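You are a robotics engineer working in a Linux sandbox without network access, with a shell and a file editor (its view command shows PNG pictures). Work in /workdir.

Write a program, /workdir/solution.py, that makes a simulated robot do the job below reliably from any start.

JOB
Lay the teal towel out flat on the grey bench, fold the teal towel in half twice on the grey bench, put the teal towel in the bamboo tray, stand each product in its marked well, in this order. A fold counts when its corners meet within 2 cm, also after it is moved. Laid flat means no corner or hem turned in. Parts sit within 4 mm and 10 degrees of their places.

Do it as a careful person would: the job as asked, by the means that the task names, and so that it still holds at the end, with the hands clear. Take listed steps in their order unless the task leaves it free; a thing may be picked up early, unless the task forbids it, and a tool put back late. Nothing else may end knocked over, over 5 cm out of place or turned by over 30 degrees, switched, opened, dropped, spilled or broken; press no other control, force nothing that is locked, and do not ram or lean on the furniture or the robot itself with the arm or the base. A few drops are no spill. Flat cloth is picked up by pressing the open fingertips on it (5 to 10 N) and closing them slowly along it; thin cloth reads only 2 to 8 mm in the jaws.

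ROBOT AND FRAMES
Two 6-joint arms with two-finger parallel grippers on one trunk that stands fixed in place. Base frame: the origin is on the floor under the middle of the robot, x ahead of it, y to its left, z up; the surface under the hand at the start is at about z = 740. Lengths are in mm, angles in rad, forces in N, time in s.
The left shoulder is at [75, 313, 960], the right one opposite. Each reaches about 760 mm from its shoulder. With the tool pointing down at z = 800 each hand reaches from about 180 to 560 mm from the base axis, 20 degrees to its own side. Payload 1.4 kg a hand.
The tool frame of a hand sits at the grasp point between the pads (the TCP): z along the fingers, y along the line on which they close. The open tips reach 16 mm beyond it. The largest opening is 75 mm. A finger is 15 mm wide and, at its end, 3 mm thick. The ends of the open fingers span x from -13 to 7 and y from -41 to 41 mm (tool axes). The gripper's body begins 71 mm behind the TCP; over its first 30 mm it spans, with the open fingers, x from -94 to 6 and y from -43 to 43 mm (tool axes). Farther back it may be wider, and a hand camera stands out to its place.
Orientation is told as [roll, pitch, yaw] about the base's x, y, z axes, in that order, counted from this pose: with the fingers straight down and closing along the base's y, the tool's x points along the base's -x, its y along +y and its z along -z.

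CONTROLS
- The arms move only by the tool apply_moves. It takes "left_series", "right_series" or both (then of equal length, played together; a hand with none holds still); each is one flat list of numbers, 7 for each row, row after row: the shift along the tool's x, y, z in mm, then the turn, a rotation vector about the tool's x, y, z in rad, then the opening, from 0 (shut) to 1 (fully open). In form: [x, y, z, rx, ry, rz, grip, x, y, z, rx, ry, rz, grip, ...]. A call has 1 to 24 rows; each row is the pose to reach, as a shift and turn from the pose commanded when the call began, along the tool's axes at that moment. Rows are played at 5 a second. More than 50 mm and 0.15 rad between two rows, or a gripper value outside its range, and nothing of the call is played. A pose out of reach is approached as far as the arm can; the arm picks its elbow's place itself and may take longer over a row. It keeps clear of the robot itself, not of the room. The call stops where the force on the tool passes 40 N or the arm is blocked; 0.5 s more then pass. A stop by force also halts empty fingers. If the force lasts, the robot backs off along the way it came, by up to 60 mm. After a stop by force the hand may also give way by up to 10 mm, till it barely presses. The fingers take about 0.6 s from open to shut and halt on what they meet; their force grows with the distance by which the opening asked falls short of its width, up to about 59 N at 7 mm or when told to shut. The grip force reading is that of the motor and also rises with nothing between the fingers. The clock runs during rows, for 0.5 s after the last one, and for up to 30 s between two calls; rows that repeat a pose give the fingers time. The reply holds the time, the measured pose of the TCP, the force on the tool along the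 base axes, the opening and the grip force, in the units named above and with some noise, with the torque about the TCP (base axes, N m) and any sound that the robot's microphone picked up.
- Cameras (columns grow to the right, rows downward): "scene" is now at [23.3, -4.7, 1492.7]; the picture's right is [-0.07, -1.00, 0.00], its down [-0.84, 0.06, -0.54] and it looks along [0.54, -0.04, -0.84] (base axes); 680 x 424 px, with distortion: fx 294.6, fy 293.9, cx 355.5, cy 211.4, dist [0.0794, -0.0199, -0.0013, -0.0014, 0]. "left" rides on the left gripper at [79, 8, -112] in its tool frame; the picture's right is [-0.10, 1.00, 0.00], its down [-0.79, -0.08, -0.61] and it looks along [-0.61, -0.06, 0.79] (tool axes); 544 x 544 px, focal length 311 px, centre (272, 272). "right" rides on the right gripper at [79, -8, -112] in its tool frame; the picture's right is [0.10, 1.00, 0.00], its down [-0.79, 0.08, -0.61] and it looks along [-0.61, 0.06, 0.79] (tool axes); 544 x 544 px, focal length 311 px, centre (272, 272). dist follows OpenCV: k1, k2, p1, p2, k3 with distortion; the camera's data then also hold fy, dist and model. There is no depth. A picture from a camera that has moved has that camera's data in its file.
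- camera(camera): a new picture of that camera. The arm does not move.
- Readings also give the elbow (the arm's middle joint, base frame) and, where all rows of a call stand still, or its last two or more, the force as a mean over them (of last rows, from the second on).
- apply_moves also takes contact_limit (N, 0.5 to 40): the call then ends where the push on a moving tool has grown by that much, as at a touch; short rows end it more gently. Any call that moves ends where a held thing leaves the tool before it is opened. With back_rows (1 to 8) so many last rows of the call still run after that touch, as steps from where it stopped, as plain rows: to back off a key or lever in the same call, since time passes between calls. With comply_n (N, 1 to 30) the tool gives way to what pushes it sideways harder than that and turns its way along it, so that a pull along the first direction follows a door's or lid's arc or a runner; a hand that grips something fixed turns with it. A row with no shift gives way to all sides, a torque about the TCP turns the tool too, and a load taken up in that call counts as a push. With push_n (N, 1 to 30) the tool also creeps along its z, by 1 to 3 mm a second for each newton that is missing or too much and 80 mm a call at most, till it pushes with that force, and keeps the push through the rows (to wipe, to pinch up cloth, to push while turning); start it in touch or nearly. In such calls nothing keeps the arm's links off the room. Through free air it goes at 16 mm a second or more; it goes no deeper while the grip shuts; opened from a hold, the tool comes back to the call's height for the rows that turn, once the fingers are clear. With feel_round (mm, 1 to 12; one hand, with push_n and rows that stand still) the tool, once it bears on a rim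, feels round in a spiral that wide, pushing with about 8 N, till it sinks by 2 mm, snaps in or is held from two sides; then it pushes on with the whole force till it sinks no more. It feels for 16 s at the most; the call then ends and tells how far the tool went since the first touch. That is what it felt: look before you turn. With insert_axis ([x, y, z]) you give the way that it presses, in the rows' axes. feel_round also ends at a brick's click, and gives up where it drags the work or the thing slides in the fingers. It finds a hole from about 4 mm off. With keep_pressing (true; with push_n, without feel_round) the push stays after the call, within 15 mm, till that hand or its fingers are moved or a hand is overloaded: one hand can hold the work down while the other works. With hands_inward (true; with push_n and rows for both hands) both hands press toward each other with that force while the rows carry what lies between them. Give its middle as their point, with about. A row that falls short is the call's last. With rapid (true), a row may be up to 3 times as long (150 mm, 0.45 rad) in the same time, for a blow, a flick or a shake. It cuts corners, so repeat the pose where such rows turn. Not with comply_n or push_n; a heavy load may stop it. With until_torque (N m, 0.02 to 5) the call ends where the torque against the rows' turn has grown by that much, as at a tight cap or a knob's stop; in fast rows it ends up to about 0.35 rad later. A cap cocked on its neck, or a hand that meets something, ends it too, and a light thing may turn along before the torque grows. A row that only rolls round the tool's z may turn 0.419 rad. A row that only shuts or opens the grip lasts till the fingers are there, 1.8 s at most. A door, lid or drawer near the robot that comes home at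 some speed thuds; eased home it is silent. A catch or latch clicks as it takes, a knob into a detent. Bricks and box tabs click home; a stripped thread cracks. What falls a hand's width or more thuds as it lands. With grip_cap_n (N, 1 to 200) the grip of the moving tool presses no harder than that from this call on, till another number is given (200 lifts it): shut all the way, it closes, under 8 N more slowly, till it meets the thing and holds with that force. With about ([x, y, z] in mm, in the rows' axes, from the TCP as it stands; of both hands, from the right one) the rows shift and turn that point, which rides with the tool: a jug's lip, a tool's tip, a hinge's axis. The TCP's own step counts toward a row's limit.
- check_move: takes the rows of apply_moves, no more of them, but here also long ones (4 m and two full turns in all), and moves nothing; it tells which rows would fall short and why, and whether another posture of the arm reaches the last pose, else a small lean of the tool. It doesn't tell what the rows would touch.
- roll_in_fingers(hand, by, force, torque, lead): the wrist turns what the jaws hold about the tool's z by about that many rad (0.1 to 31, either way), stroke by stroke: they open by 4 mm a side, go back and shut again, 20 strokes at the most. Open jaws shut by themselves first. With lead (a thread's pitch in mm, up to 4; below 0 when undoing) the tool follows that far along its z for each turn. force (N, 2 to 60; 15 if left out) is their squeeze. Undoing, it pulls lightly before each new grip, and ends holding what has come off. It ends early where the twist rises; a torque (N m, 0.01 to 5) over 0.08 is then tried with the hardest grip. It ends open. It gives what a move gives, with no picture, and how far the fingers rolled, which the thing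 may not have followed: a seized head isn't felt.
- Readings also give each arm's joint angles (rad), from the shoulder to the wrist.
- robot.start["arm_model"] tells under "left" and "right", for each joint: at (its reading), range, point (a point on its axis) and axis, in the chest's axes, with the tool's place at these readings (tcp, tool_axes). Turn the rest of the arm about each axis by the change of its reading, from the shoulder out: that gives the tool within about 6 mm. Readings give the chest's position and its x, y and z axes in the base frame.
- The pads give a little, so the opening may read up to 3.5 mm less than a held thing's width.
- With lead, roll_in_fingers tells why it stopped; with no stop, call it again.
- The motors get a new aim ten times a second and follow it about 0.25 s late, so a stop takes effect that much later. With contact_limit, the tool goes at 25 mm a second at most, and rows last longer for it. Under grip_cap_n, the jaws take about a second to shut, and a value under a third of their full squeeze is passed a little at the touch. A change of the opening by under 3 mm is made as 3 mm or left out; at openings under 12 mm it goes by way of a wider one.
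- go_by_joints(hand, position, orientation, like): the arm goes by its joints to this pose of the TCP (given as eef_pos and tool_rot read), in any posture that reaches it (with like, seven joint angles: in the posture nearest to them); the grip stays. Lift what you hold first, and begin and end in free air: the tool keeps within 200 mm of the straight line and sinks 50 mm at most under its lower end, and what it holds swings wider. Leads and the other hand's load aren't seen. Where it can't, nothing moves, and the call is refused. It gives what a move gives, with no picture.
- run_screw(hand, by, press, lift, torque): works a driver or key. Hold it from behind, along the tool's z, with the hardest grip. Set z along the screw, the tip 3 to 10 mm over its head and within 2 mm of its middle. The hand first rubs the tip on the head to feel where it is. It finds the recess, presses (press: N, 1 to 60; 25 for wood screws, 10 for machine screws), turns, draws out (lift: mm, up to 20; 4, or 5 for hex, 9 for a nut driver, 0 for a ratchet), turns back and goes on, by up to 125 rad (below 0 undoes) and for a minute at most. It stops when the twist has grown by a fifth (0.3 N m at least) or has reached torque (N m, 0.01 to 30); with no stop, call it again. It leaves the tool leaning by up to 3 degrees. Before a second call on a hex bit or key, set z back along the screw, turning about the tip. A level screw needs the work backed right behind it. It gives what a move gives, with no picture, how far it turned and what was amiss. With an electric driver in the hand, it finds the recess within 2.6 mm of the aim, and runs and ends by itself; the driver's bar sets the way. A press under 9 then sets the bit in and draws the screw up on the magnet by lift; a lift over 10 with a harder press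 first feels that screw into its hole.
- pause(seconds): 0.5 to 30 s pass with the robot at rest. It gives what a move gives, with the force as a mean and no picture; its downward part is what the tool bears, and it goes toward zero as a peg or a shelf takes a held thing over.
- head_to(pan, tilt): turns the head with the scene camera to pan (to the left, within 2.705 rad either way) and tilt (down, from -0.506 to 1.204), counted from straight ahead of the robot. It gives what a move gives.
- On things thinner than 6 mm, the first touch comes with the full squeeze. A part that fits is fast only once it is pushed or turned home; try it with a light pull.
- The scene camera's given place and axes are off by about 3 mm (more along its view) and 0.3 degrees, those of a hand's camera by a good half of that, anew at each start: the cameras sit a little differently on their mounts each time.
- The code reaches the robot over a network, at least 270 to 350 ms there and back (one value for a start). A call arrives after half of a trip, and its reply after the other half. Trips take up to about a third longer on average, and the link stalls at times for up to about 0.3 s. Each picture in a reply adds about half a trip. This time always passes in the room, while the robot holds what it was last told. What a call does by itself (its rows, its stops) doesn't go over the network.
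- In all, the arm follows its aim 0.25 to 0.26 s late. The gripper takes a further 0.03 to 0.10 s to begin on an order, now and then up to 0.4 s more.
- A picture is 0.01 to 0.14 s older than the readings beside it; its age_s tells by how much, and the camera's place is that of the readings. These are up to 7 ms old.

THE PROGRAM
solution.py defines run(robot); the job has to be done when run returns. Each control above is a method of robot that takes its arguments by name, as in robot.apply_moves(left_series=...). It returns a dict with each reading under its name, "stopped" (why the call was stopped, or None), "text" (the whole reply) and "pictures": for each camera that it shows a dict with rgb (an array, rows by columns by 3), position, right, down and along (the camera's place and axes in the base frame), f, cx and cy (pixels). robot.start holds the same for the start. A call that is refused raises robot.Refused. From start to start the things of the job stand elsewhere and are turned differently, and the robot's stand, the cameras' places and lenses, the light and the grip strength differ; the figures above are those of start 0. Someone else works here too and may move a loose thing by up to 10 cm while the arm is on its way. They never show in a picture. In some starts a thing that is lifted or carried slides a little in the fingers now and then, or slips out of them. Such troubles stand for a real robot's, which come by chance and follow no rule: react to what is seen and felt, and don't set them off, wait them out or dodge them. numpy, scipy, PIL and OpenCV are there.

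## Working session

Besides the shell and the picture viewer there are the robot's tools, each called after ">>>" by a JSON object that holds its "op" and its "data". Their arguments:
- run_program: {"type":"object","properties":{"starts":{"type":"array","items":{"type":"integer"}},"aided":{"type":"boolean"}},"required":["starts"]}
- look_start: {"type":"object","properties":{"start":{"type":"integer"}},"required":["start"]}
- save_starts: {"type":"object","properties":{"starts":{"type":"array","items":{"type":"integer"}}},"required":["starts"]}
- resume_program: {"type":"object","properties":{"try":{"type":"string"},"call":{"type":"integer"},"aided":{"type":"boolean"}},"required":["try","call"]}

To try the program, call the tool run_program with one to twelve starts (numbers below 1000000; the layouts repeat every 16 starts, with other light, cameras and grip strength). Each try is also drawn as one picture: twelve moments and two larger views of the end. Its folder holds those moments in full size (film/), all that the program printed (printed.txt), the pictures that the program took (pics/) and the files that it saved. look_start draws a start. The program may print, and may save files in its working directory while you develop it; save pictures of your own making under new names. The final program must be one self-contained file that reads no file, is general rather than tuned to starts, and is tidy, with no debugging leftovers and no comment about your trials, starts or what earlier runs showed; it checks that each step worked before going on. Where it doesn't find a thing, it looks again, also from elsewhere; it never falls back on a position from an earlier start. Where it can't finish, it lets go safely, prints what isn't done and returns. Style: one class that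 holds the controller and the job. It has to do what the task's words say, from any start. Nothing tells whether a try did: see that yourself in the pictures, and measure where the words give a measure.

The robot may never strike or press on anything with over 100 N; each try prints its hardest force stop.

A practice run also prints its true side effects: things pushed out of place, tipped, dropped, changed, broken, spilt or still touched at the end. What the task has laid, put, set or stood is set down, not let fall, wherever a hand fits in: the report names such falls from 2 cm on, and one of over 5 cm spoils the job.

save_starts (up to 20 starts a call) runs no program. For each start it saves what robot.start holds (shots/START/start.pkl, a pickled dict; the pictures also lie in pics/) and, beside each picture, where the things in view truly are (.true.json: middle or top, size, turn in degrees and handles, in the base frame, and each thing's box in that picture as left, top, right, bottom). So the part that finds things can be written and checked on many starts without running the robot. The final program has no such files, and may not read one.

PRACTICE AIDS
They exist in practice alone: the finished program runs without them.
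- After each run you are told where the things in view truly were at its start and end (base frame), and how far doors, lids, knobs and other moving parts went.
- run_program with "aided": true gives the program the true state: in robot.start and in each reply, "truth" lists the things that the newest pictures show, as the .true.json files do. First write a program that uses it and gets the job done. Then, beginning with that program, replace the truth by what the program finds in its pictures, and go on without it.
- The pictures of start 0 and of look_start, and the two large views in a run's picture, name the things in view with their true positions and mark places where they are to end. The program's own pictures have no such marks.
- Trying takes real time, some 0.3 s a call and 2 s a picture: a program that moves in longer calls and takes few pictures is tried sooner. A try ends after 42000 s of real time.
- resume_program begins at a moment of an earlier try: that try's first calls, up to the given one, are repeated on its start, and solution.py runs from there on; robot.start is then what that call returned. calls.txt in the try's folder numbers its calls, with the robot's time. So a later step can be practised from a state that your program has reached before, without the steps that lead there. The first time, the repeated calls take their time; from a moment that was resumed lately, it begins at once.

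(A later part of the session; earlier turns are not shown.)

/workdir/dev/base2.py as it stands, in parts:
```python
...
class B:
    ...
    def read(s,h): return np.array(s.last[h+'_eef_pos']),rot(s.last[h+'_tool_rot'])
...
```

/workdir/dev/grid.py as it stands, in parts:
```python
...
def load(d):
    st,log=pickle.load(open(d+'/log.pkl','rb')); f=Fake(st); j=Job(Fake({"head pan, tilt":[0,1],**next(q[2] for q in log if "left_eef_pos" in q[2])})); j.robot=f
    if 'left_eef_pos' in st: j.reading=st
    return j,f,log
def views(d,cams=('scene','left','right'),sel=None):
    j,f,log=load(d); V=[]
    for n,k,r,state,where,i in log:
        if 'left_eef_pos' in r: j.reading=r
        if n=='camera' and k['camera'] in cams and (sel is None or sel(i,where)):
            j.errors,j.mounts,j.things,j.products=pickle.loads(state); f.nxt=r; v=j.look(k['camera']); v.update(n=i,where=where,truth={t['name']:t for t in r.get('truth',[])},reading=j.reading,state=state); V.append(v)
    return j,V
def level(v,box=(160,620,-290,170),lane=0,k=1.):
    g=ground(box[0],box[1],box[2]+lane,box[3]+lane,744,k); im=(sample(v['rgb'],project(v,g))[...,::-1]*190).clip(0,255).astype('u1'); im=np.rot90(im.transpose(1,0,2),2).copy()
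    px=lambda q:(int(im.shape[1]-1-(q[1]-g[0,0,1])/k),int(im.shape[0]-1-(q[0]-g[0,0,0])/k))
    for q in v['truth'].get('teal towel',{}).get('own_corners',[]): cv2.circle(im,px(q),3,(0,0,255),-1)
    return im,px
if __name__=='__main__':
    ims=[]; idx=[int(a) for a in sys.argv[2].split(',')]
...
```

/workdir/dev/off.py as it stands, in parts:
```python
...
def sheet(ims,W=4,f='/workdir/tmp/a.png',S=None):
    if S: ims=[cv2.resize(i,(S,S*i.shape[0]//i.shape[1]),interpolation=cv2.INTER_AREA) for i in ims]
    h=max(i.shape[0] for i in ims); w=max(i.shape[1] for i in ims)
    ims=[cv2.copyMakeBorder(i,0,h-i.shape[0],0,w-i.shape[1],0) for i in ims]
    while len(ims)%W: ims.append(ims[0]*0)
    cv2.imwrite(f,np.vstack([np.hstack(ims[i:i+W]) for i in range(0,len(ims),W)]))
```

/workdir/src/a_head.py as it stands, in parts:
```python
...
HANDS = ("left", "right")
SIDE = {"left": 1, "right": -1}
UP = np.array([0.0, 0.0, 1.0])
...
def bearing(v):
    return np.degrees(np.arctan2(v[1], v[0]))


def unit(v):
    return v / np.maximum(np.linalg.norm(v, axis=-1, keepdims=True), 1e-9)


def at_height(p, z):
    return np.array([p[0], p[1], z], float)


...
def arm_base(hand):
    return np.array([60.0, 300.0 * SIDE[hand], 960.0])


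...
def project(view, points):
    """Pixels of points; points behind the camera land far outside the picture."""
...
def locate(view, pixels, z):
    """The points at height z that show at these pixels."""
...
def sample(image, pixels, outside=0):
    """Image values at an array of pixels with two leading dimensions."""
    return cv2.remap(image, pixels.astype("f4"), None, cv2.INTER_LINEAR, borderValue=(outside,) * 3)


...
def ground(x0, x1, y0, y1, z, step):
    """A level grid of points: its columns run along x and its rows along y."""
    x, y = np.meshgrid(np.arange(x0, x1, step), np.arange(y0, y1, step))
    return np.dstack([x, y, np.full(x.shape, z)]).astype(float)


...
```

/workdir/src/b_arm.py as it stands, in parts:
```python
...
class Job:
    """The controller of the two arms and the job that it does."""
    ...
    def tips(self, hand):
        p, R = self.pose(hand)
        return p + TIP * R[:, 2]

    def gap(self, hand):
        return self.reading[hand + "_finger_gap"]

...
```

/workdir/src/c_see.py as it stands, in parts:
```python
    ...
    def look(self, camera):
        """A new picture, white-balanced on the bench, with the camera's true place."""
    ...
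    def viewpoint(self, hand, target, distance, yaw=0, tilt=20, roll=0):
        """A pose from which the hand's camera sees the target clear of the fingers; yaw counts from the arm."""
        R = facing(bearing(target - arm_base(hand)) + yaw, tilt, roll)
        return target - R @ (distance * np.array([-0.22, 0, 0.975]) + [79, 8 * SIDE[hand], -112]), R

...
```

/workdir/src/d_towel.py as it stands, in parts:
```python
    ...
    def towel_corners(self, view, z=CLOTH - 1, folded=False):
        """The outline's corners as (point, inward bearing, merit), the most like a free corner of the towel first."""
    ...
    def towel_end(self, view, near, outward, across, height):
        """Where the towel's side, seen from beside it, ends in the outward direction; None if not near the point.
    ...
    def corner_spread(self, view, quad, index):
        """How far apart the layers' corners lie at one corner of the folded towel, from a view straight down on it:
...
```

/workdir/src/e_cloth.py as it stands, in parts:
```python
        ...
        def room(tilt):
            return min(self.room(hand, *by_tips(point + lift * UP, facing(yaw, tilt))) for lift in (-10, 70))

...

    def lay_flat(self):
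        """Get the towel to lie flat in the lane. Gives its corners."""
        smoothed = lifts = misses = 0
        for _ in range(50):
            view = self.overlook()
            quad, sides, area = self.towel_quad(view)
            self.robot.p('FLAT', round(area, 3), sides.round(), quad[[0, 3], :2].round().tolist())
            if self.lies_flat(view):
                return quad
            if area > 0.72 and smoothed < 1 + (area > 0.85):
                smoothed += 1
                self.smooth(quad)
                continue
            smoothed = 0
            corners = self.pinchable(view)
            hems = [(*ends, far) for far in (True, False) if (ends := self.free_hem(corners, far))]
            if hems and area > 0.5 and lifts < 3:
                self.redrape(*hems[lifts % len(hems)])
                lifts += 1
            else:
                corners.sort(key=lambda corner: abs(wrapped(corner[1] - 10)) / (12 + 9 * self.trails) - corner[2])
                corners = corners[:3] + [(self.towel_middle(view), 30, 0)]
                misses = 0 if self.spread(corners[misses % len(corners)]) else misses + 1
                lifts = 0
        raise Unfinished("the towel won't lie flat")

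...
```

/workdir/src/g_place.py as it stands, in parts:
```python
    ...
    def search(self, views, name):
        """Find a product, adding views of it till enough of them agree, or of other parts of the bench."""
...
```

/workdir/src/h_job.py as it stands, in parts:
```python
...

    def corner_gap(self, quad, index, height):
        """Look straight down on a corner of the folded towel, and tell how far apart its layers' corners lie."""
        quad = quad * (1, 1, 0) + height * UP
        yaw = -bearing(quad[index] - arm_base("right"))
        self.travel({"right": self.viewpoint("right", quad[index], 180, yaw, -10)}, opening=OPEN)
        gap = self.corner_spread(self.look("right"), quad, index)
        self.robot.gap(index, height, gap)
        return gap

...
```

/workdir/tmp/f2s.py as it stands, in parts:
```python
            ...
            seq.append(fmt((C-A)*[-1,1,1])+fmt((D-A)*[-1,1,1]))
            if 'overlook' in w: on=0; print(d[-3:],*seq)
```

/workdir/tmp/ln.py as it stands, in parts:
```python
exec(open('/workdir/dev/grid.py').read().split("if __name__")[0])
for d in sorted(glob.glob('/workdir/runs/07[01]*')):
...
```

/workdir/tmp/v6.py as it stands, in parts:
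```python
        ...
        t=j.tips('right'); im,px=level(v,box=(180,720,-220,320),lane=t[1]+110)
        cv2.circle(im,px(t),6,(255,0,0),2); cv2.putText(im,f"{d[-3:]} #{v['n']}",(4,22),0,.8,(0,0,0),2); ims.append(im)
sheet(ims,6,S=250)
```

```bash
cd /workdir && cat > tmp/ev.py <<'E'
import glob,re,sys,collections
for d in sorted(glob.glob('/workdir/runs/%s*'%sys.argv[1])):
    L=open(d+'/out.txt').read().split('\n'); out=[]
    for i,l in enumerate(L):
        if '>>' in l and 'left the tool' not in l:
            p=L[i-1].split(); k=re.search(r"(left|right) hand.*?(robot's body|other arm|blocked|force on|joint \d|stretched)",l)
            out.append(f"{p[0]} {p[2]} {k[1][0]}:{k[2][:5]}"+(' LEANT' if 'leant' in l else '') if k else l[:100])
    if out: print(d[-3:],'; '.join(out))
E
python3 tmp/ev.py 076; grep -h "leant" runs/076*/out.txt | cut -c1-420;  grep -h "rise/take_corner" runs/07[016]*/out.txt | awk '{print $NF}' | sort -n | uniq -c | awk '$2<3.2{printf "%s:%s ",$2,$1}'
```

```text
174 52 press/pinch/take_edge l:robot; 138 carry/stroke/tidy l:robot
175 147 press/pinch/take_corner l:other; 148 press/pinch/take_corner l:other; 193 press/pinch/take_edge r:robot; 225 carry/travel/take_corner l:block; 227 carry/travel/take_corner l:other; 229 carry/travel/take_corner l:other; 232 press/pinch/take_corner l:other; 255 carry/drape/trail r:joint
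176 114 carry/travel/take_corner l:block; 115 shift/travel/take_corner l:other; 116 carry/travel/take_corner l:other; 117 shift/travel/take_corner l:other; 118 carry/travel/take_corner l:other; 119 shift/travel/take_corner l:other; 121 press/pinch/take_corner l:other; 122 press/pinch/take_corner l:other; 253 carry/travel/take_edge l:block; 254 carry/travel/take_edge l:robot; 257 press/pinch/take_edge l:robot
178 212 press/pinch/take_corner l:other; 213 press/pinch/take_corner l:other; 218 press/pinch/take_corner l:other; 219 press/pinch/take_corner l:other
179 52 press/pinch/take_edge l:robot; 53 press/pinch/take_edge l:robot; 59 press/pinch/take_edge l:robot; 60 press/pinch/take_edge l:robot; 66 press/pinch/take_edge l:robot; 67 press/pinch/take_edge l:robot; 89 carry/travel/take_edge l:block; 92 carry/travel/take_edge l:robot; 95 press/pinch/take_edge l:robot; 96 press/pinch/take_edge l:robot; 102 press/pinch/take_edge l:robot; 103 press/pinch/take_edge l:robot; 109 press/pinch/take_edge l:robot; 110 press/pinch/take_edge l:robot; 277 press/pinch/take_corner l:stret; 311 carry/travel/park l:force
181 52 press/pinch/take_edge l:robot; 59 press/pinch/take_edge r:robot; 60 press/pinch/take_edge r:robot; 65 press/pinch/take_edge r:robot; 66 press/pinch/take_edge r:robot; 193 press/pinch/take_corner r:robot; 265 press/pinch/take_edge r:robot
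183 79 press/pinch/take_edge r:robot; 142 carry/drape/fold l:robot; 184 pinch/take_edge/put_in_tray r:force; 217 carry/travel/take_corner l:other LEANT
184 275 carry/travel/park l:force; 277 carry/travel/park l:block; 282 carry/drape/trail r:robot; 283 carry/lay_down/spread r:robot; 284 carry/lay_down/spread r:robot; 287 carry/travel/park r:joint; 289 shift/travel/park r:joint
185 52 press/pinch/take_edge l:robot; 54 pinch/take_edge/redrape r:force; 56 pinch/take_edge/redrape r:force; 63 press/pinch/take_edge l:robot; 70 press/pinch/take_edge l:robot; 71 press/pinch/take_edge l:robot
     >> ['left hand out of reach, approached as far as the arm can: row 19 (row 19: the arm would meet the other arm; short by 6.0 mm and 0.017 rad)', 'the left wrist leant on something, up to 4 N']
0.0:56 0.2:2 0.8:1 1.3:1 1.4:1 1.7:1 1.8:1 2.3:2 2.4:3 2.7:3 2.9:3 3.0:2 3.1:3 
```

```bash
cd /workdir && cat > tmp/v7.py <<'E'
exec(open('/workdir/dev/grid.py').read().split("if __name__")[0])
ims=[]
for d in sorted(glob.glob('/workdir/runs/076*')):
    if d[-3:] not in('174','176','179','181','183','185'): continue
    j,V=views(d,('scene',),lambda i,w:w[2:3]==['lay_flat'] and w[1]=='overlook')
    for v in V[1:5]:
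        j.things=pickle.loads(v['state'])[2]
        im,px=level(v,box=(160,640,-240,240),lane=-70)
        for c in j.towel_corners(v): cv2.putText(im,'%d'%c[2],px(c[0]),0,.7,(255,0,0),2)
        cv2.putText(im,f"{d[-3:]} #{v['n']}",(4,22),0,.8,(0,0,0),2); ims.append(im)
sheet(ims,8,S=200)
E
python3 tmp/v7.py
```

```text
(no output)
```

View /workdir/tmp/a.png

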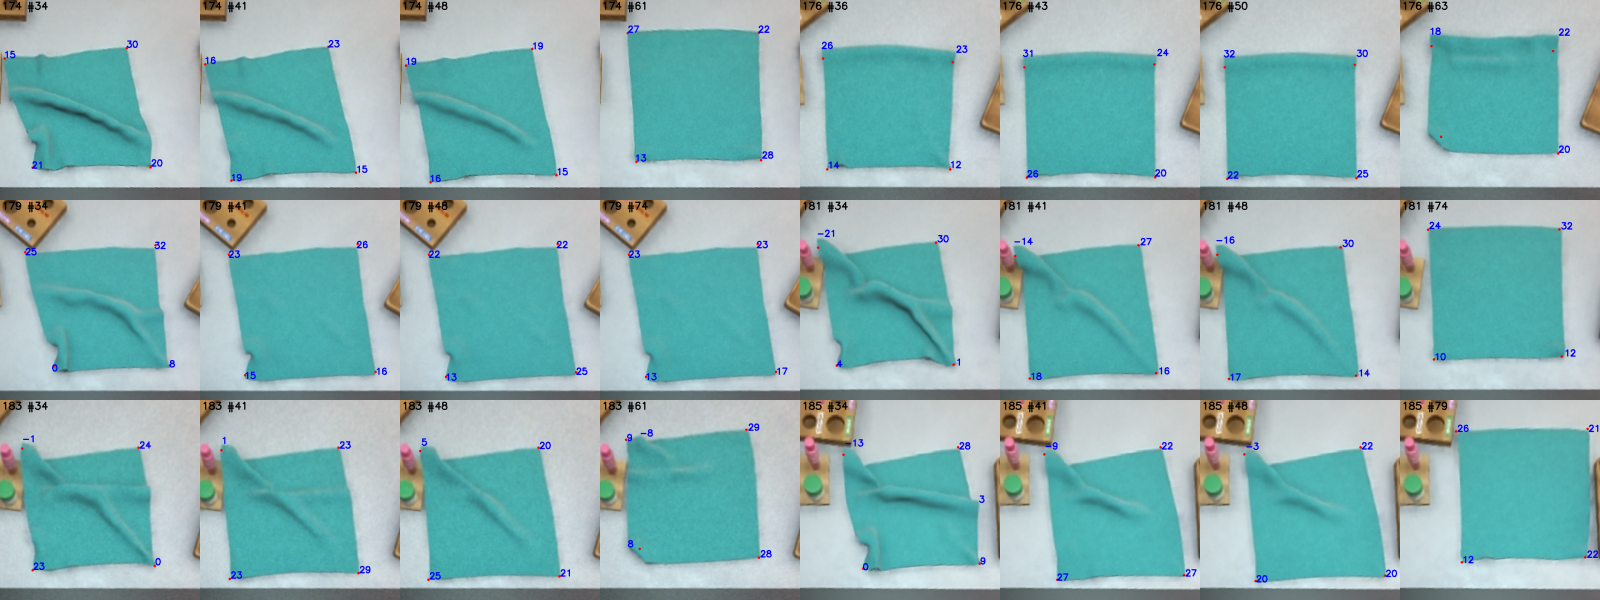

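```bash
cd /workdir && awk '/^(49|5[0-9]) /,/^56 /' runs/076_start179/out.txt | head -22 | cut -c1-200; grep -h "robot's body" runs/076_start1{74,79,81,85}/out.txt | grep -o "short by [0-9.]* mm" | awk '{printf "%s ",$3}'; grep "FLAT" runs/076_start179/out.txt | head -9
```

```text
49 145.7 carry/travel/take_edge l tips [227.5  43.9 806.7] err [ 1.  -0.9  2.2] [-0.2  0.   0.5] F [-2.3, 2.0, 1.8] gap 74.5
49 145.7 carry/travel/take_edge r tips [ 239.4 -235.7  806.3] err [0.7 0.6 1.8] [ 0.1 -0.3 -0.4] F [-0.1, -0.7, 0.7] gap 74.5
50 cam right look/take_edge/redrape [[226, -253, 747], [534, -209, 743], [508, 100, 743], [215, 59, 744]] 758.0 0.97
51 cam left look/take_edge/redrape [[226, -253, 747], [534, -209, 743], [508, 100, 743], [215, 59, 744]] 758.0 0.97
52 148.6 press/pinch/take_edge l tips [227.5  44.5 805.6] err [ 4.2 13.1 47.3] [4.8 0.4 0.2] F [-0.1, 0.1, 1.1] gap 41.3
52 148.6 press/pinch/take_edge r tips [ 239.5 -234.9  783.3] err [ 0.6 -1.1 24.9] [-2.8 -0.5 -0.2] F [-0.3, 1.3, 0.7] gap 41.3
     >> ["left hand out of reach, approached as far as the arm can: row 1 (row 1: the arm would meet the robot's body; short by 23.0 mm and 0.052 rad)"]
53 150.7 press/pinch/take_edge l tips [224.1  30.7 770.6] err [ 4.8 14.3 40.2] [ 2.5 -0.2 -0. ] F [0.5, -0.2, 0.3] gap 41.3
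53 150.7 press/pinch/take_edge r tips [ 238.7 -233.2  754.1] err [ 0.4 -1.6 23.6] [-1.5 -0.4 -0. ] F [-0.2, 0.5, 4.6] gap 41.3
     >> ["left hand out of reach, approached as far as the arm can: row 6 (row 6: the arm would meet the robot's body; short by 5.0 mm and 0.0 rad)"]
54 154.4 pinch/take_edge/redrape l tips [240.4  31.8 768.3] err [-1.7  0.4 -1.7] [0.1 0.1 0.2] F [0.3, -1.4, 0.4] gap 0.0
54 154.4 pinch/take_edge/redrape r tips [ 254.9 -231.5  752.6] err [-1.7  0.8 -0.9] [0.4 0.1 0.1] F [-1.6, 0.0, 0.7] gap 0.0
55 155.6 carry/rise/take_edge l tips [239.7  33.8 791.4] err [-0.6  1.9 -4.9] [0.3 0.3 0.2] F [0.9, -4.7, -2.3] gap 0.0
55 155.6 carry/rise/take_edge r tips [ 251.2 -232.5  777.1] err [-3.6 -1.  -3.5] [0.1 0.7 0.1] F [1.0, 0.6, -4.2] gap 0.0
56 156.9 shift/take_edge/redrape l tips [239.5  33.3 821.9] err [-0.8  1.4 -4.4] [ 0.3  0.3 -0.1] F [0.8, 1.0, -0.5] gap 74.9
56 156.9 shift/take_edge/redrape r tips [ 252.4 -231.7  807.3] err [-2.3 -0.2 -3.3] [0.3 0.9 0.1] F [-2.3, -2.9, -2.1] gap 74.9
57 cam right look/take_edge/redrape [[227, -253, 747], [534, -209, 743], [508, 100, 743], [215, 59, 744]] 758.0 0.97
58 cam left look/take_edge/redrape [[227, -253, 747], [534, -209, 743], [508, 100, 743], [215, 59, 744]] 758.0 0.97
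59 159.3 press/pinch/take_edge l tips [233.7  30.5 801. ] err [ 8.6 -0.6 42.6] [ 1.5  2.  -0.4] F [3.6, -3.8, -0.1] gap 47.6
59 159.3 press/pinch/take_edge r tips [ 249.  -231.6  784. ] err [ 8.   0.4 25.6] [-0.3  1.7  0.1] F [3.6, 4.1, -0.8] gap 48.0
     >> ["left hand out of reach, approached as far as the arm can: row 1 (row 1: the arm would meet the robot's body; short by 8.0 mm and 0.0 rad)"]
60 161.2 press/pinch/take_edge l tips [228.2  31.5 774.6] err [10.9  0.2 44.2] [ 0.9  1.6 -0.2] F [0.5, -0.7, 1.2] gap 47.6
22.0 8.0 23.0 5.0 8.0 10.0 3.0 6.0 6.0 28.0 7.0 9.0 4.0 20.0 4.0 22.0 9.0 6.0 4.0 5.0 18.0 9.0 19.0 6.0 14.0 5.0 6.0 FLAT 0.333 [141. 144. 216. 142.] [[398.0, -96.0], [275.0, -25.0]]
FLAT 0.849 [284. 305. 282. 275.] [[240.0, -236.0], [232.0, 39.0]]
FLAT 0.941 [304. 303. 291. 307.] [[222.0, -249.0], [211.0, 58.0]]
FLAT 0.947 [304. 303. 294. 308.] [[223.0, -251.0], [208.0, 57.0]]
FLAT 0.948 [304. 303. 294. 308.] [[223.0, -251.0], [208.0, 57.0]]
FLAT 0.949 [304. 302. 296. 307.] [[223.0, -251.0], [206.0, 56.0]]
FLAT 0.952 [305. 303. 297. 307.] [[222.0, -250.0], [205.0, 57.0]]
FLAT 0.952 [305. 302. 297. 307.] [[223.0, -250.0], [205.0, 56.0]]
FLAT 0.953 [305. 302. 298. 307.] [[222.0, -250.0], [204.0, 56.0]]
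```

```bash
cd /workdir && cat > tmp/f2z.py <<'E'
import re,glob,sys,numpy as np
def nums(s): return np.array([float(x) for x in re.findall(r'-?\d+\.?\d*',s)])
for d in sorted(sum((glob.glob('/workdir/runs/%s*'%a) for a in sys.argv[1:]),[])):
    L=open(d+'/out.txt').read().split('\n'); P=open(d+'/printed.txt').read()
    res=re.findall(r'm\d+\|(?:f2)? (\[\[\S+ \d+)',re.sub(r'(m\d+\|(?:f2)? \[\[\S+ \d+) m[^A]*','\\1 ',P)); pin={}; last={}; extra={}; W={}; k=0
    for l in L:
        m=re.match(r'W (\w)\w+ \[(.*?)\] None \[(.*?)\] \[(.*?)\]',l)
        if m: W[m[1]]=nums(m[3]),nums(m[4])
        m=re.match(r'(\d+) \S+ (\S+) ([lr]) tips \[(.*?)\] err \[(.*?)\].*gap (\S+)',l)
        if not m: continue
        w,h=m[2],m[3]; t,e=nums(m[4]),nums(m[5])
        if w=='pinch/take_edge/fold': pin[h]=(t,float(m[6])); extra={}
        if w=='carry/drape/fold': last[h]=(t,e,float(m[6]))
        if w.startswith('fold/fold_twice') and float(m[6])<20: extra[h]=(t,e)
        if w.startswith('carry/fold/fold_twice') and h=='r' and np.linalg.norm(pin['l'][0]-pin['r'][0])<150:
            print(d[-3:],m[1],'pinz %.0f %.0f'%(pin['l'][0][2],pin['r'][0][2]),'gap',pin['l'][1],last['l'][2],pin['r'][1],last['r'][2],'z %.0f %.0f'%(last['l'][0][2],last['r'][0][2]),'ez %.0f %.0f'%(last['l'][1][2],last['r'][1][2]),'x',W['l'][0][0],W['r'][0][0],*(['+ %.0f %.0f'%(extra['l'][1][2],extra['r'][1][2])] if extra else []),res[k] if k<len(res) else ''); k+=1
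E
python3 tmp/f2z.py 071 076
```

```text
160 93 pinz 751 748 gap 7.4 7.0 7.0 6.6 z 767 759 ez 8 0 x 27.0 32.0 [[7,1],[4,5],[-4,-2]] 11
163 93 pinz 754 747 gap 7.4 6.4 8.6 7.5 z 767 765 ez 9 7 x 25.0 34.0 [[-3,-2],[12,2],[-6,6]] 19
164 105 pinz 752 747 gap 4.3 3.8 6.2 6.0 z 769 763 ez 11 4 x 25.0 42.0 [[9,-1],[9,-6],[-6,-8]] 16
166 105 pinz 750 752 gap 6.2 4.2 6.5 6.0 z 768 762 ez 10 4 x 30.0 35.0 [[9,-2],[11,-5],[4,-16]] 17
171 121 pinz 752 749 gap 7.0 6.1 6.5 4.8 z 767 762 ez 9 3 x 32.0 33.0 [[8,1],[10,-5],[-2,-6]] 12
172 100 pinz 754 747 gap 7.2 6.5 6.5 6.1 z 772 764 ez 13 6 x 25.0 32.0 [[7,10],[8,-2],[-4,0]] 14
173 100 pinz 747 756 gap 6.5 4.3 6.5 4.7 z 759 767 ez 1 8 x 31.0 36.0 [[5,4],[9,4],[-36,-1]] 46
174 120 pinz 752 745 gap 4.3 3.6 6.8 6.1 z 765 758 ez 7 -0 x 24.0 29.0 + 8 2 [[3,3],[26,-10],[-5,1]] 33
174 299 pinz 750 745 gap 6.5 5.4 9.4 7.6 z 767 761 ez 9 3 x 28.0 30.0 [[4,2],[10,-4],[-9,-3]] 19
175 100 pinz 748 752 gap 6.7 6.2 8.9 6.2 z 762 762 ez 4 4 x 26.0 33.0 + 5 4 [[3,3],[10,-5],[-6,2]] 17
176 191 pinz 751 749 gap 6.5 4.6 4.6 4.6 z 767 761 ez 9 3 x 34.0 35.0 [[11,-6],[0,-1],[-9,-10]] 20
177 92 pinz 752 748 gap 7.0 6.8 6.9 6.1 z 768 760 ez 9 2 x 30.0 26.0 [[8,9],[15,3],[1,-1]] 15
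178 92 pinz 750 754 gap 6.2 5.5 4.7 4.3 z 765 766 ez 6 8 x 28.0 37.0 [[5,2],[0,2],[-21,-4]] 27
179 182 pinz 756 751 gap 4.3 3.9 5.1 4.7 z 766 769 ez 8 10 x 31.0 45.0 [[10,10],[8,13],[-12,-2]] 26
180 119 pinz 752 748 gap 6.1 4.3 6.4 4.6 z 768 765 ez 10 7 x 27.0 33.0 [[9,8],[21,13],[7,-4]] 25
181 133 pinz 752 751 gap 5.2 2.4 6.4 6.4 z 761 759 ez 3 1 x 27.0 42.0 + 6 2 [[7,1],[-13,3],[-31,6]] 39
182 92 pinz 751 754 gap 6.3 4.0 4.6 4.2 z 768 768 ez 9 9 x 35.0 38.0 [[10,-5],[10,-2],[0,-12]] 14
183 143 pinz 759 749 gap 6.9 6.3 6.6 6.3 z 771 761 ez 13 3 x 45.0 53.0 [[6,1],[4,-10],[-14,-8]] 21
183 146 pinz 759 749 gap 6.9 6.3 6.6 6.3 z 771 761 ez 13 3 x 45.0 53.0 + 7 1 
184 92 pinz 751 746 gap 4.0 3.9 7.2 7.0 z 766 760 ez 8 2 x 27.0 32.0 [[0,-3],[4,-17],[-12,-8]] 18
184 218 pinz 750 745 gap 6.5 3.4 5.4 5.0 z 765 759 ez 7 1 x 23.0 28.0 + 7 2 [[8,7],[9,7],[-12,0]] 22
```

```bash
cd /workdir && cat > tmp/f2r.py <<'E'
exec(open('/workdir/dev/grid.py').read().split("if __name__")[0])
R=[]
for d in sorted(glob.glob('/workdir/runs/069*')+glob.glob('/workdir/runs/07[016]*')):
    j,f,log=load(d); cur=None
    for n,k,r,state,where,i in log:
        if 'left_eef_pos' in r: j.reading=r
        if state: j.errors,j.mounts,j.things,j.products=pickle.loads(state)
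        w='/'.join(where); t={t['name']:t for t in r.get('truth',[])}.get('teal towel')
        if n=='camera' and w=='look/take_edge/fold' and t:
            c=np.array(t['own_corners']); h=k['camera']
            if cur is None:
                lay=1 if t['lies_open']>.8 else 2; r_=np.argsort(c[:,0])
                if lay==1: N=sorted(r_[:2],key=lambda i:c[i,1]); F=sorted(r_[2:],key=lambda i:c[i,1])
                else: N=sorted(r_[:2],key=lambda i:c[i,2]); F=sorted(r_[2:],key=lambda i:c[i,2])
                cur=dict(run=d[-12:],lay=lay,N=N,F=F,c0=c,along=unit(at_height(c[N].mean(0)-c[F].mean(0),0)),end={},pin={},st={},near={},truth=[])
            al=cur['along']; ac=SIDE[h]*np.cross(UP,al); f.nxt=r; v=j.look(h)
            g=j.tips(h)-15*al-18*ac
            cur['end'][h]=j.towel_end(v,g,-al,ac,4.5*cur['lay'])
        if cur is None: continue
        if n=='apply_moves' and w=='pinch/take_edge/fold':
            for h in HANDS:
                if h+'_series' in k: cur['pin'][h]=(j.tips(h),j.gap(h))
        if n=='camera' and w.startswith('look/fold'):
            h=k['camera']; al=cur['along']; ac=SIDE[h]*np.cross(UP,al); f.nxt=r; v=j.look(h)
            cur['near'][h]=j.towel_end(v,j.tips(h)+30*al-16*ac,al,ac,4.5*cur['lay']); cur['st'][h]=(j.tips(h),j.gap(h))
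            if t: cur['c1']=np.array(t['own_corners'])
        if n=='camera' and 'overlook' in w and t:
            cur['c2']=np.array(t['own_corners']); R.append(cur); cur=None
pickle.dump(R,open('/workdir/tmp/f2r.pkl','wb')); print(len(R))
E
python3 tmp/f2r.py; cat > tmp/f2q.py <<'E'
exec(open('/workdir/dev/off.py').read())
R=pickle.load(open('/workdir/tmp/f2r.pkl','rb'))
def reg(name,X,y,names):
    X=np.array(X,float); y=np.array(y); m=abs(y-np.median(y))<28; X,y=X[m],y[m]; print(name,len(y),'y %.1f+-%.1f'%(y.mean(),y.std()))
    for i,nm in enumerate(names): print('   ',nm,'%.1f+-%.1f'%(X[:,i].mean(),X[:,i].std()),'r=%.2f'%np.corrcoef(X[:,i],y)[0,1],end='')
    A=np.c_[X-X.mean(0),np.ones(len(y))]; b=np.linalg.lstsq(A,y,rcond=None)[0]; print('\n    b',b.round(2),'res %.1f'%(y-A@b).std())
for lay,hs in ((1,['right']),(1,['left']),(2,['left'])):
  for h in hs:
    X=[];y=[]
    for c in R:
        if c['lay']!=lay or any(c[k].get(g) is None for k in('end','pin','st','near') for g in HANDS): continue
        al=c['along']; i=int(h=='left')
        if lay==1: res=(c['c2'][c['F'][i]]-c['c2'][c['N'][i]])@al; tf=c['c0'][c['F'][i]]; tn=c['c1'][c['N'][i]]; mv=(c['c2']-c['c1'])[c['N'][i]]@al
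        else: res=(c['c2'][c['F']].mean(0)-c['c2'][c['N']].mean(0))@al; tf=c['c0'][c['F']].mean(0); tn=c['c1'][c['N']].mean(0); mv=(c['c2']-c['c1'])[c['N']].mean(0)@al
        o='right' if h=='left' else 'left'
        X.append([(c['pin'][h][0]-c['end'][h])@al,(c['near'][h]-c['st'][h][0])@al,(tf-c['end'][h])@al,(tn-c['near'][h])@al,mv,c['pin'][h][1],c['st'][h][1],c['st'][h][0][2]-c['pin'][h][0][2],(c['pin'][o][0]-c['end'][o])@al-(c['near'][o]-c['st'][o][0])@al]); y.append(res)
    reg((lay,h),X,y,['pin','rel','seeF','seeN','moveN','gap0','gap1','dz','other'])
E
python3 tmp/f2q.py
```

```text
87
(1, 'right') 43 y -0.5+-5.9
    pin 24.8+-2.9 r=-0.28    rel 34.4+-7.0 r=-0.20    seeF 1.9+-3.4 r=-0.18    seeN -2.3+-7.4 r=0.01    moveN 0.4+-0.7 r=-0.18    gap0 4.5+-0.5 r=-0.00    gap1 4.4+-0.5 r=0.05    dz 13.9+-2.9 r=-0.11    other -9.8+-5.9 r=-0.22
    b [-0.55 -0.53  0.01 -0.4  -2.22 -7.3   9.48  0.03 -0.17 -0.47] res 4.8
(1, 'left') 43 y 6.7+-6.9
    pin 24.3+-3.9 r=0.20    rel 34.1+-3.2 r=-0.31    seeF -2.5+-3.9 r=-0.19    seeN -6.8+-5.3 r=-0.23    moveN 0.5+-1.8 r=-0.26    gap0 4.3+-0.6 r=0.21    gap1 4.1+-0.6 r=0.38    dz 11.7+-3.1 r=0.03    other -9.6+-7.8 r=0.10
    b [-0.12 -0.92 -0.35 -0.16 -1.36 -5.82  8.96  0.26  0.07  6.74] res 4.9
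(2, 'left') 39 y -4.8+-7.6
    pin 26.6+-2.5 r=0.12    rel 31.6+-5.7 r=-0.06    seeF 2.3+-4.4 r=0.13    seeN -6.4+-4.6 r=0.10    moveN 2.5+-6.6 r=-0.07    gap0 6.0+-1.1 r=0.19    gap1 4.9+-1.2 r=0.27    dz 16.5+-4.1 r=0.21    other -3.5+-6.2 r=0.50
    b [ 0.09 -0.15  0.05 -0.28 -0.25  0.    0.98  0.87  0.67 -4.76] res 5.8
```

```bash
cd /workdir && cat > tmp/cg.py <<'E'
exec(open('/workdir/dev/grid.py').read().split("if __name__")[0])
import re
D=[]
for d in sorted(glob.glob('/workdir/runs/07[016]*')):
    j,V=views(d,('right',),lambda i,w:w[1:2]==['corner_gap'] and w[2] in('tidy','stow'))
    TW={}; q=None
    for l in open(d+'/out.txt'):
        if l.startswith('TW'): q=np.array(eval(l[5:l.index(']]')+2]))
        if l.startswith('PEEK'): TW[int(l.split()[3])]=q
    for v in V:
        t=v['truth'].get('teal towel')
        if not t or v['n'] not in TW: continue
        T=np.array(t['own_corners']); q=TW[v['n']]; q=np.roll(q,3-np.linalg.norm(q-T.mean(0),axis=1).argmin(),0); q[:,2]=757+5*(v['where'][2]=='stow')
        D.append(dict(run=d[-3:],n=v['n'],tray=v['where'][2]=='stow',T=T,q=q,view={k:v[k] for k in('eye','axes','focal','centre','dist','camera')}|{'rgb':v['rgb'].astype('f2'),'clear':v['clear'].astype('u1')}))
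pickle.dump(D,open('/workdir/tmp/cg.pkl','wb')); print(len(D))
E
python3 tmp/cg.py; cat > tmp/cv.py <<'E'
exec(open('/workdir/dev/off.py').read())
D=pickle.load(open('/workdir/tmp/cg.pkl','rb')); j=Job.__new__(Job); ims=[]
for x in [x for x in D if x['run']>='174' and (x['tray'] or x['n']<135)][:24]:
    v=x['view']; v['rgb']=v['rgb'].astype('f4'); q=x['q']; F=unit(q[3]-q[[2,0]]); g=ground(-70,40,-70,40,0,.5)
    im=(sample(v['rgb'],project(v,q[3]+g[...,:2]@F))[...,::-1]*240).clip(0,255).astype('u1')
    for k,t in enumerate(x['T'][np.argsort(x['T'][:,2])]):
        p=(locate(v,project(v,t),q[3,2])-q[3])@F.T; cv2.circle(im,tuple(((p+70)*2).astype(int)),2,[(0,0,0),(255,0,0),(0,255,255),(0,0,255)][k],-1)
    T=x['T']; cv2.putText(im,'%s#%d t%.0f m%.0f'%(x['run'],x['n'],np.linalg.norm(T[:,None,:2]-T[:,:2],axis=2).max(),j.corner_spread(v,q,3)),(3,14),0,.5,(0,0,0),1); ims.append(im)
sheet(ims,7)
E
python3 tmp/cv.py
```

```text
63
```

View /workdir/tmp/a.png

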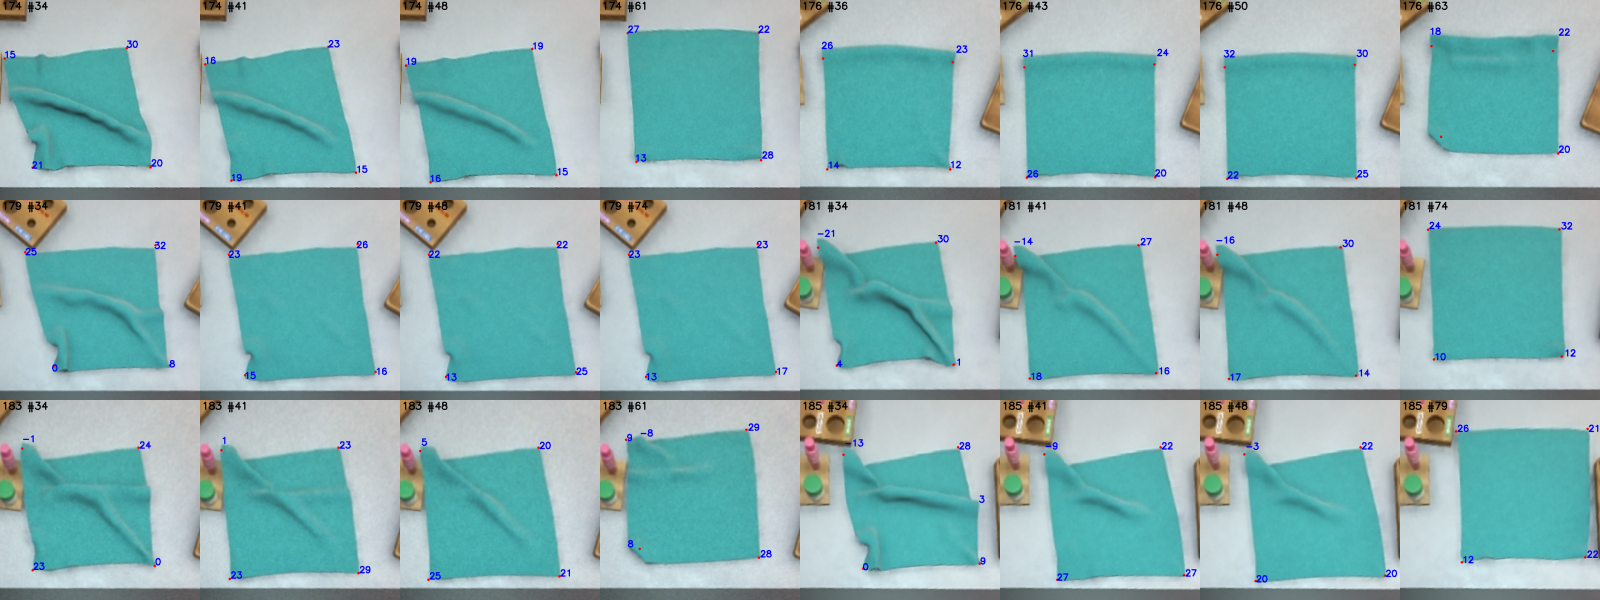

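```bash
cd /workdir && cat > tmp/vp.py <<'E'
exec(open('/workdir/dev/grid.py').read().split("if __name__")[0])
j,f,log=load('/workdir/runs/076_start176')
for p in [(280,-20),(280,-220),(280,100),(280,225),(430,-350),(530,-380),(560,-330),(400,-180),(520,-200)]:
    t=np.array([*p,760.]); b=bearing(t-arm_base('right'))
    print(p,[[int(j.room('right',*j.viewpoint('right',t,180,y-b,tl))) for y in (-90,-45,0,45,90,135)] for tl in (-10,0)])
E
python3 tmp/vp.py
```

```text
(280, -20) [[-7, 40, 24, 11, 21, -1], [-12, 34, 26, 29, 34, 10]]
(280, -220) [[33, 43, 36, 36, 35, -1], [28, 36, 26, 31, 35, 10]]
(280, 100) [[-23, 27, -6, -25, -19, -1], [-26, 22, 4, -7, -3, 10]]
(280, 225) [[-32, -6, -44, -66, -64, -39], [-34, -11, -35, -49, -47, -29]]
(430, -350) [[33, 11, 6, 22, 39, -11], [37, 26, 23, 34, 33, -16]]
(530, -380) [[0, -27, -32, -14, 21, -17], [5, -11, -14, -1, 21, -20]]
(560, -330) [[-4, -34, -42, -26, 7, -10], [0, -19, -24, -13, 9, -13]]
(400, -180) [[28, 28, 11, 14, 32, 21], [22, 36, 28, 31, 39, 15]]
(520, -200) [[20, -14, -30, -23, 5, 8], [19, -2, -13, -7, 11, 4]]
```

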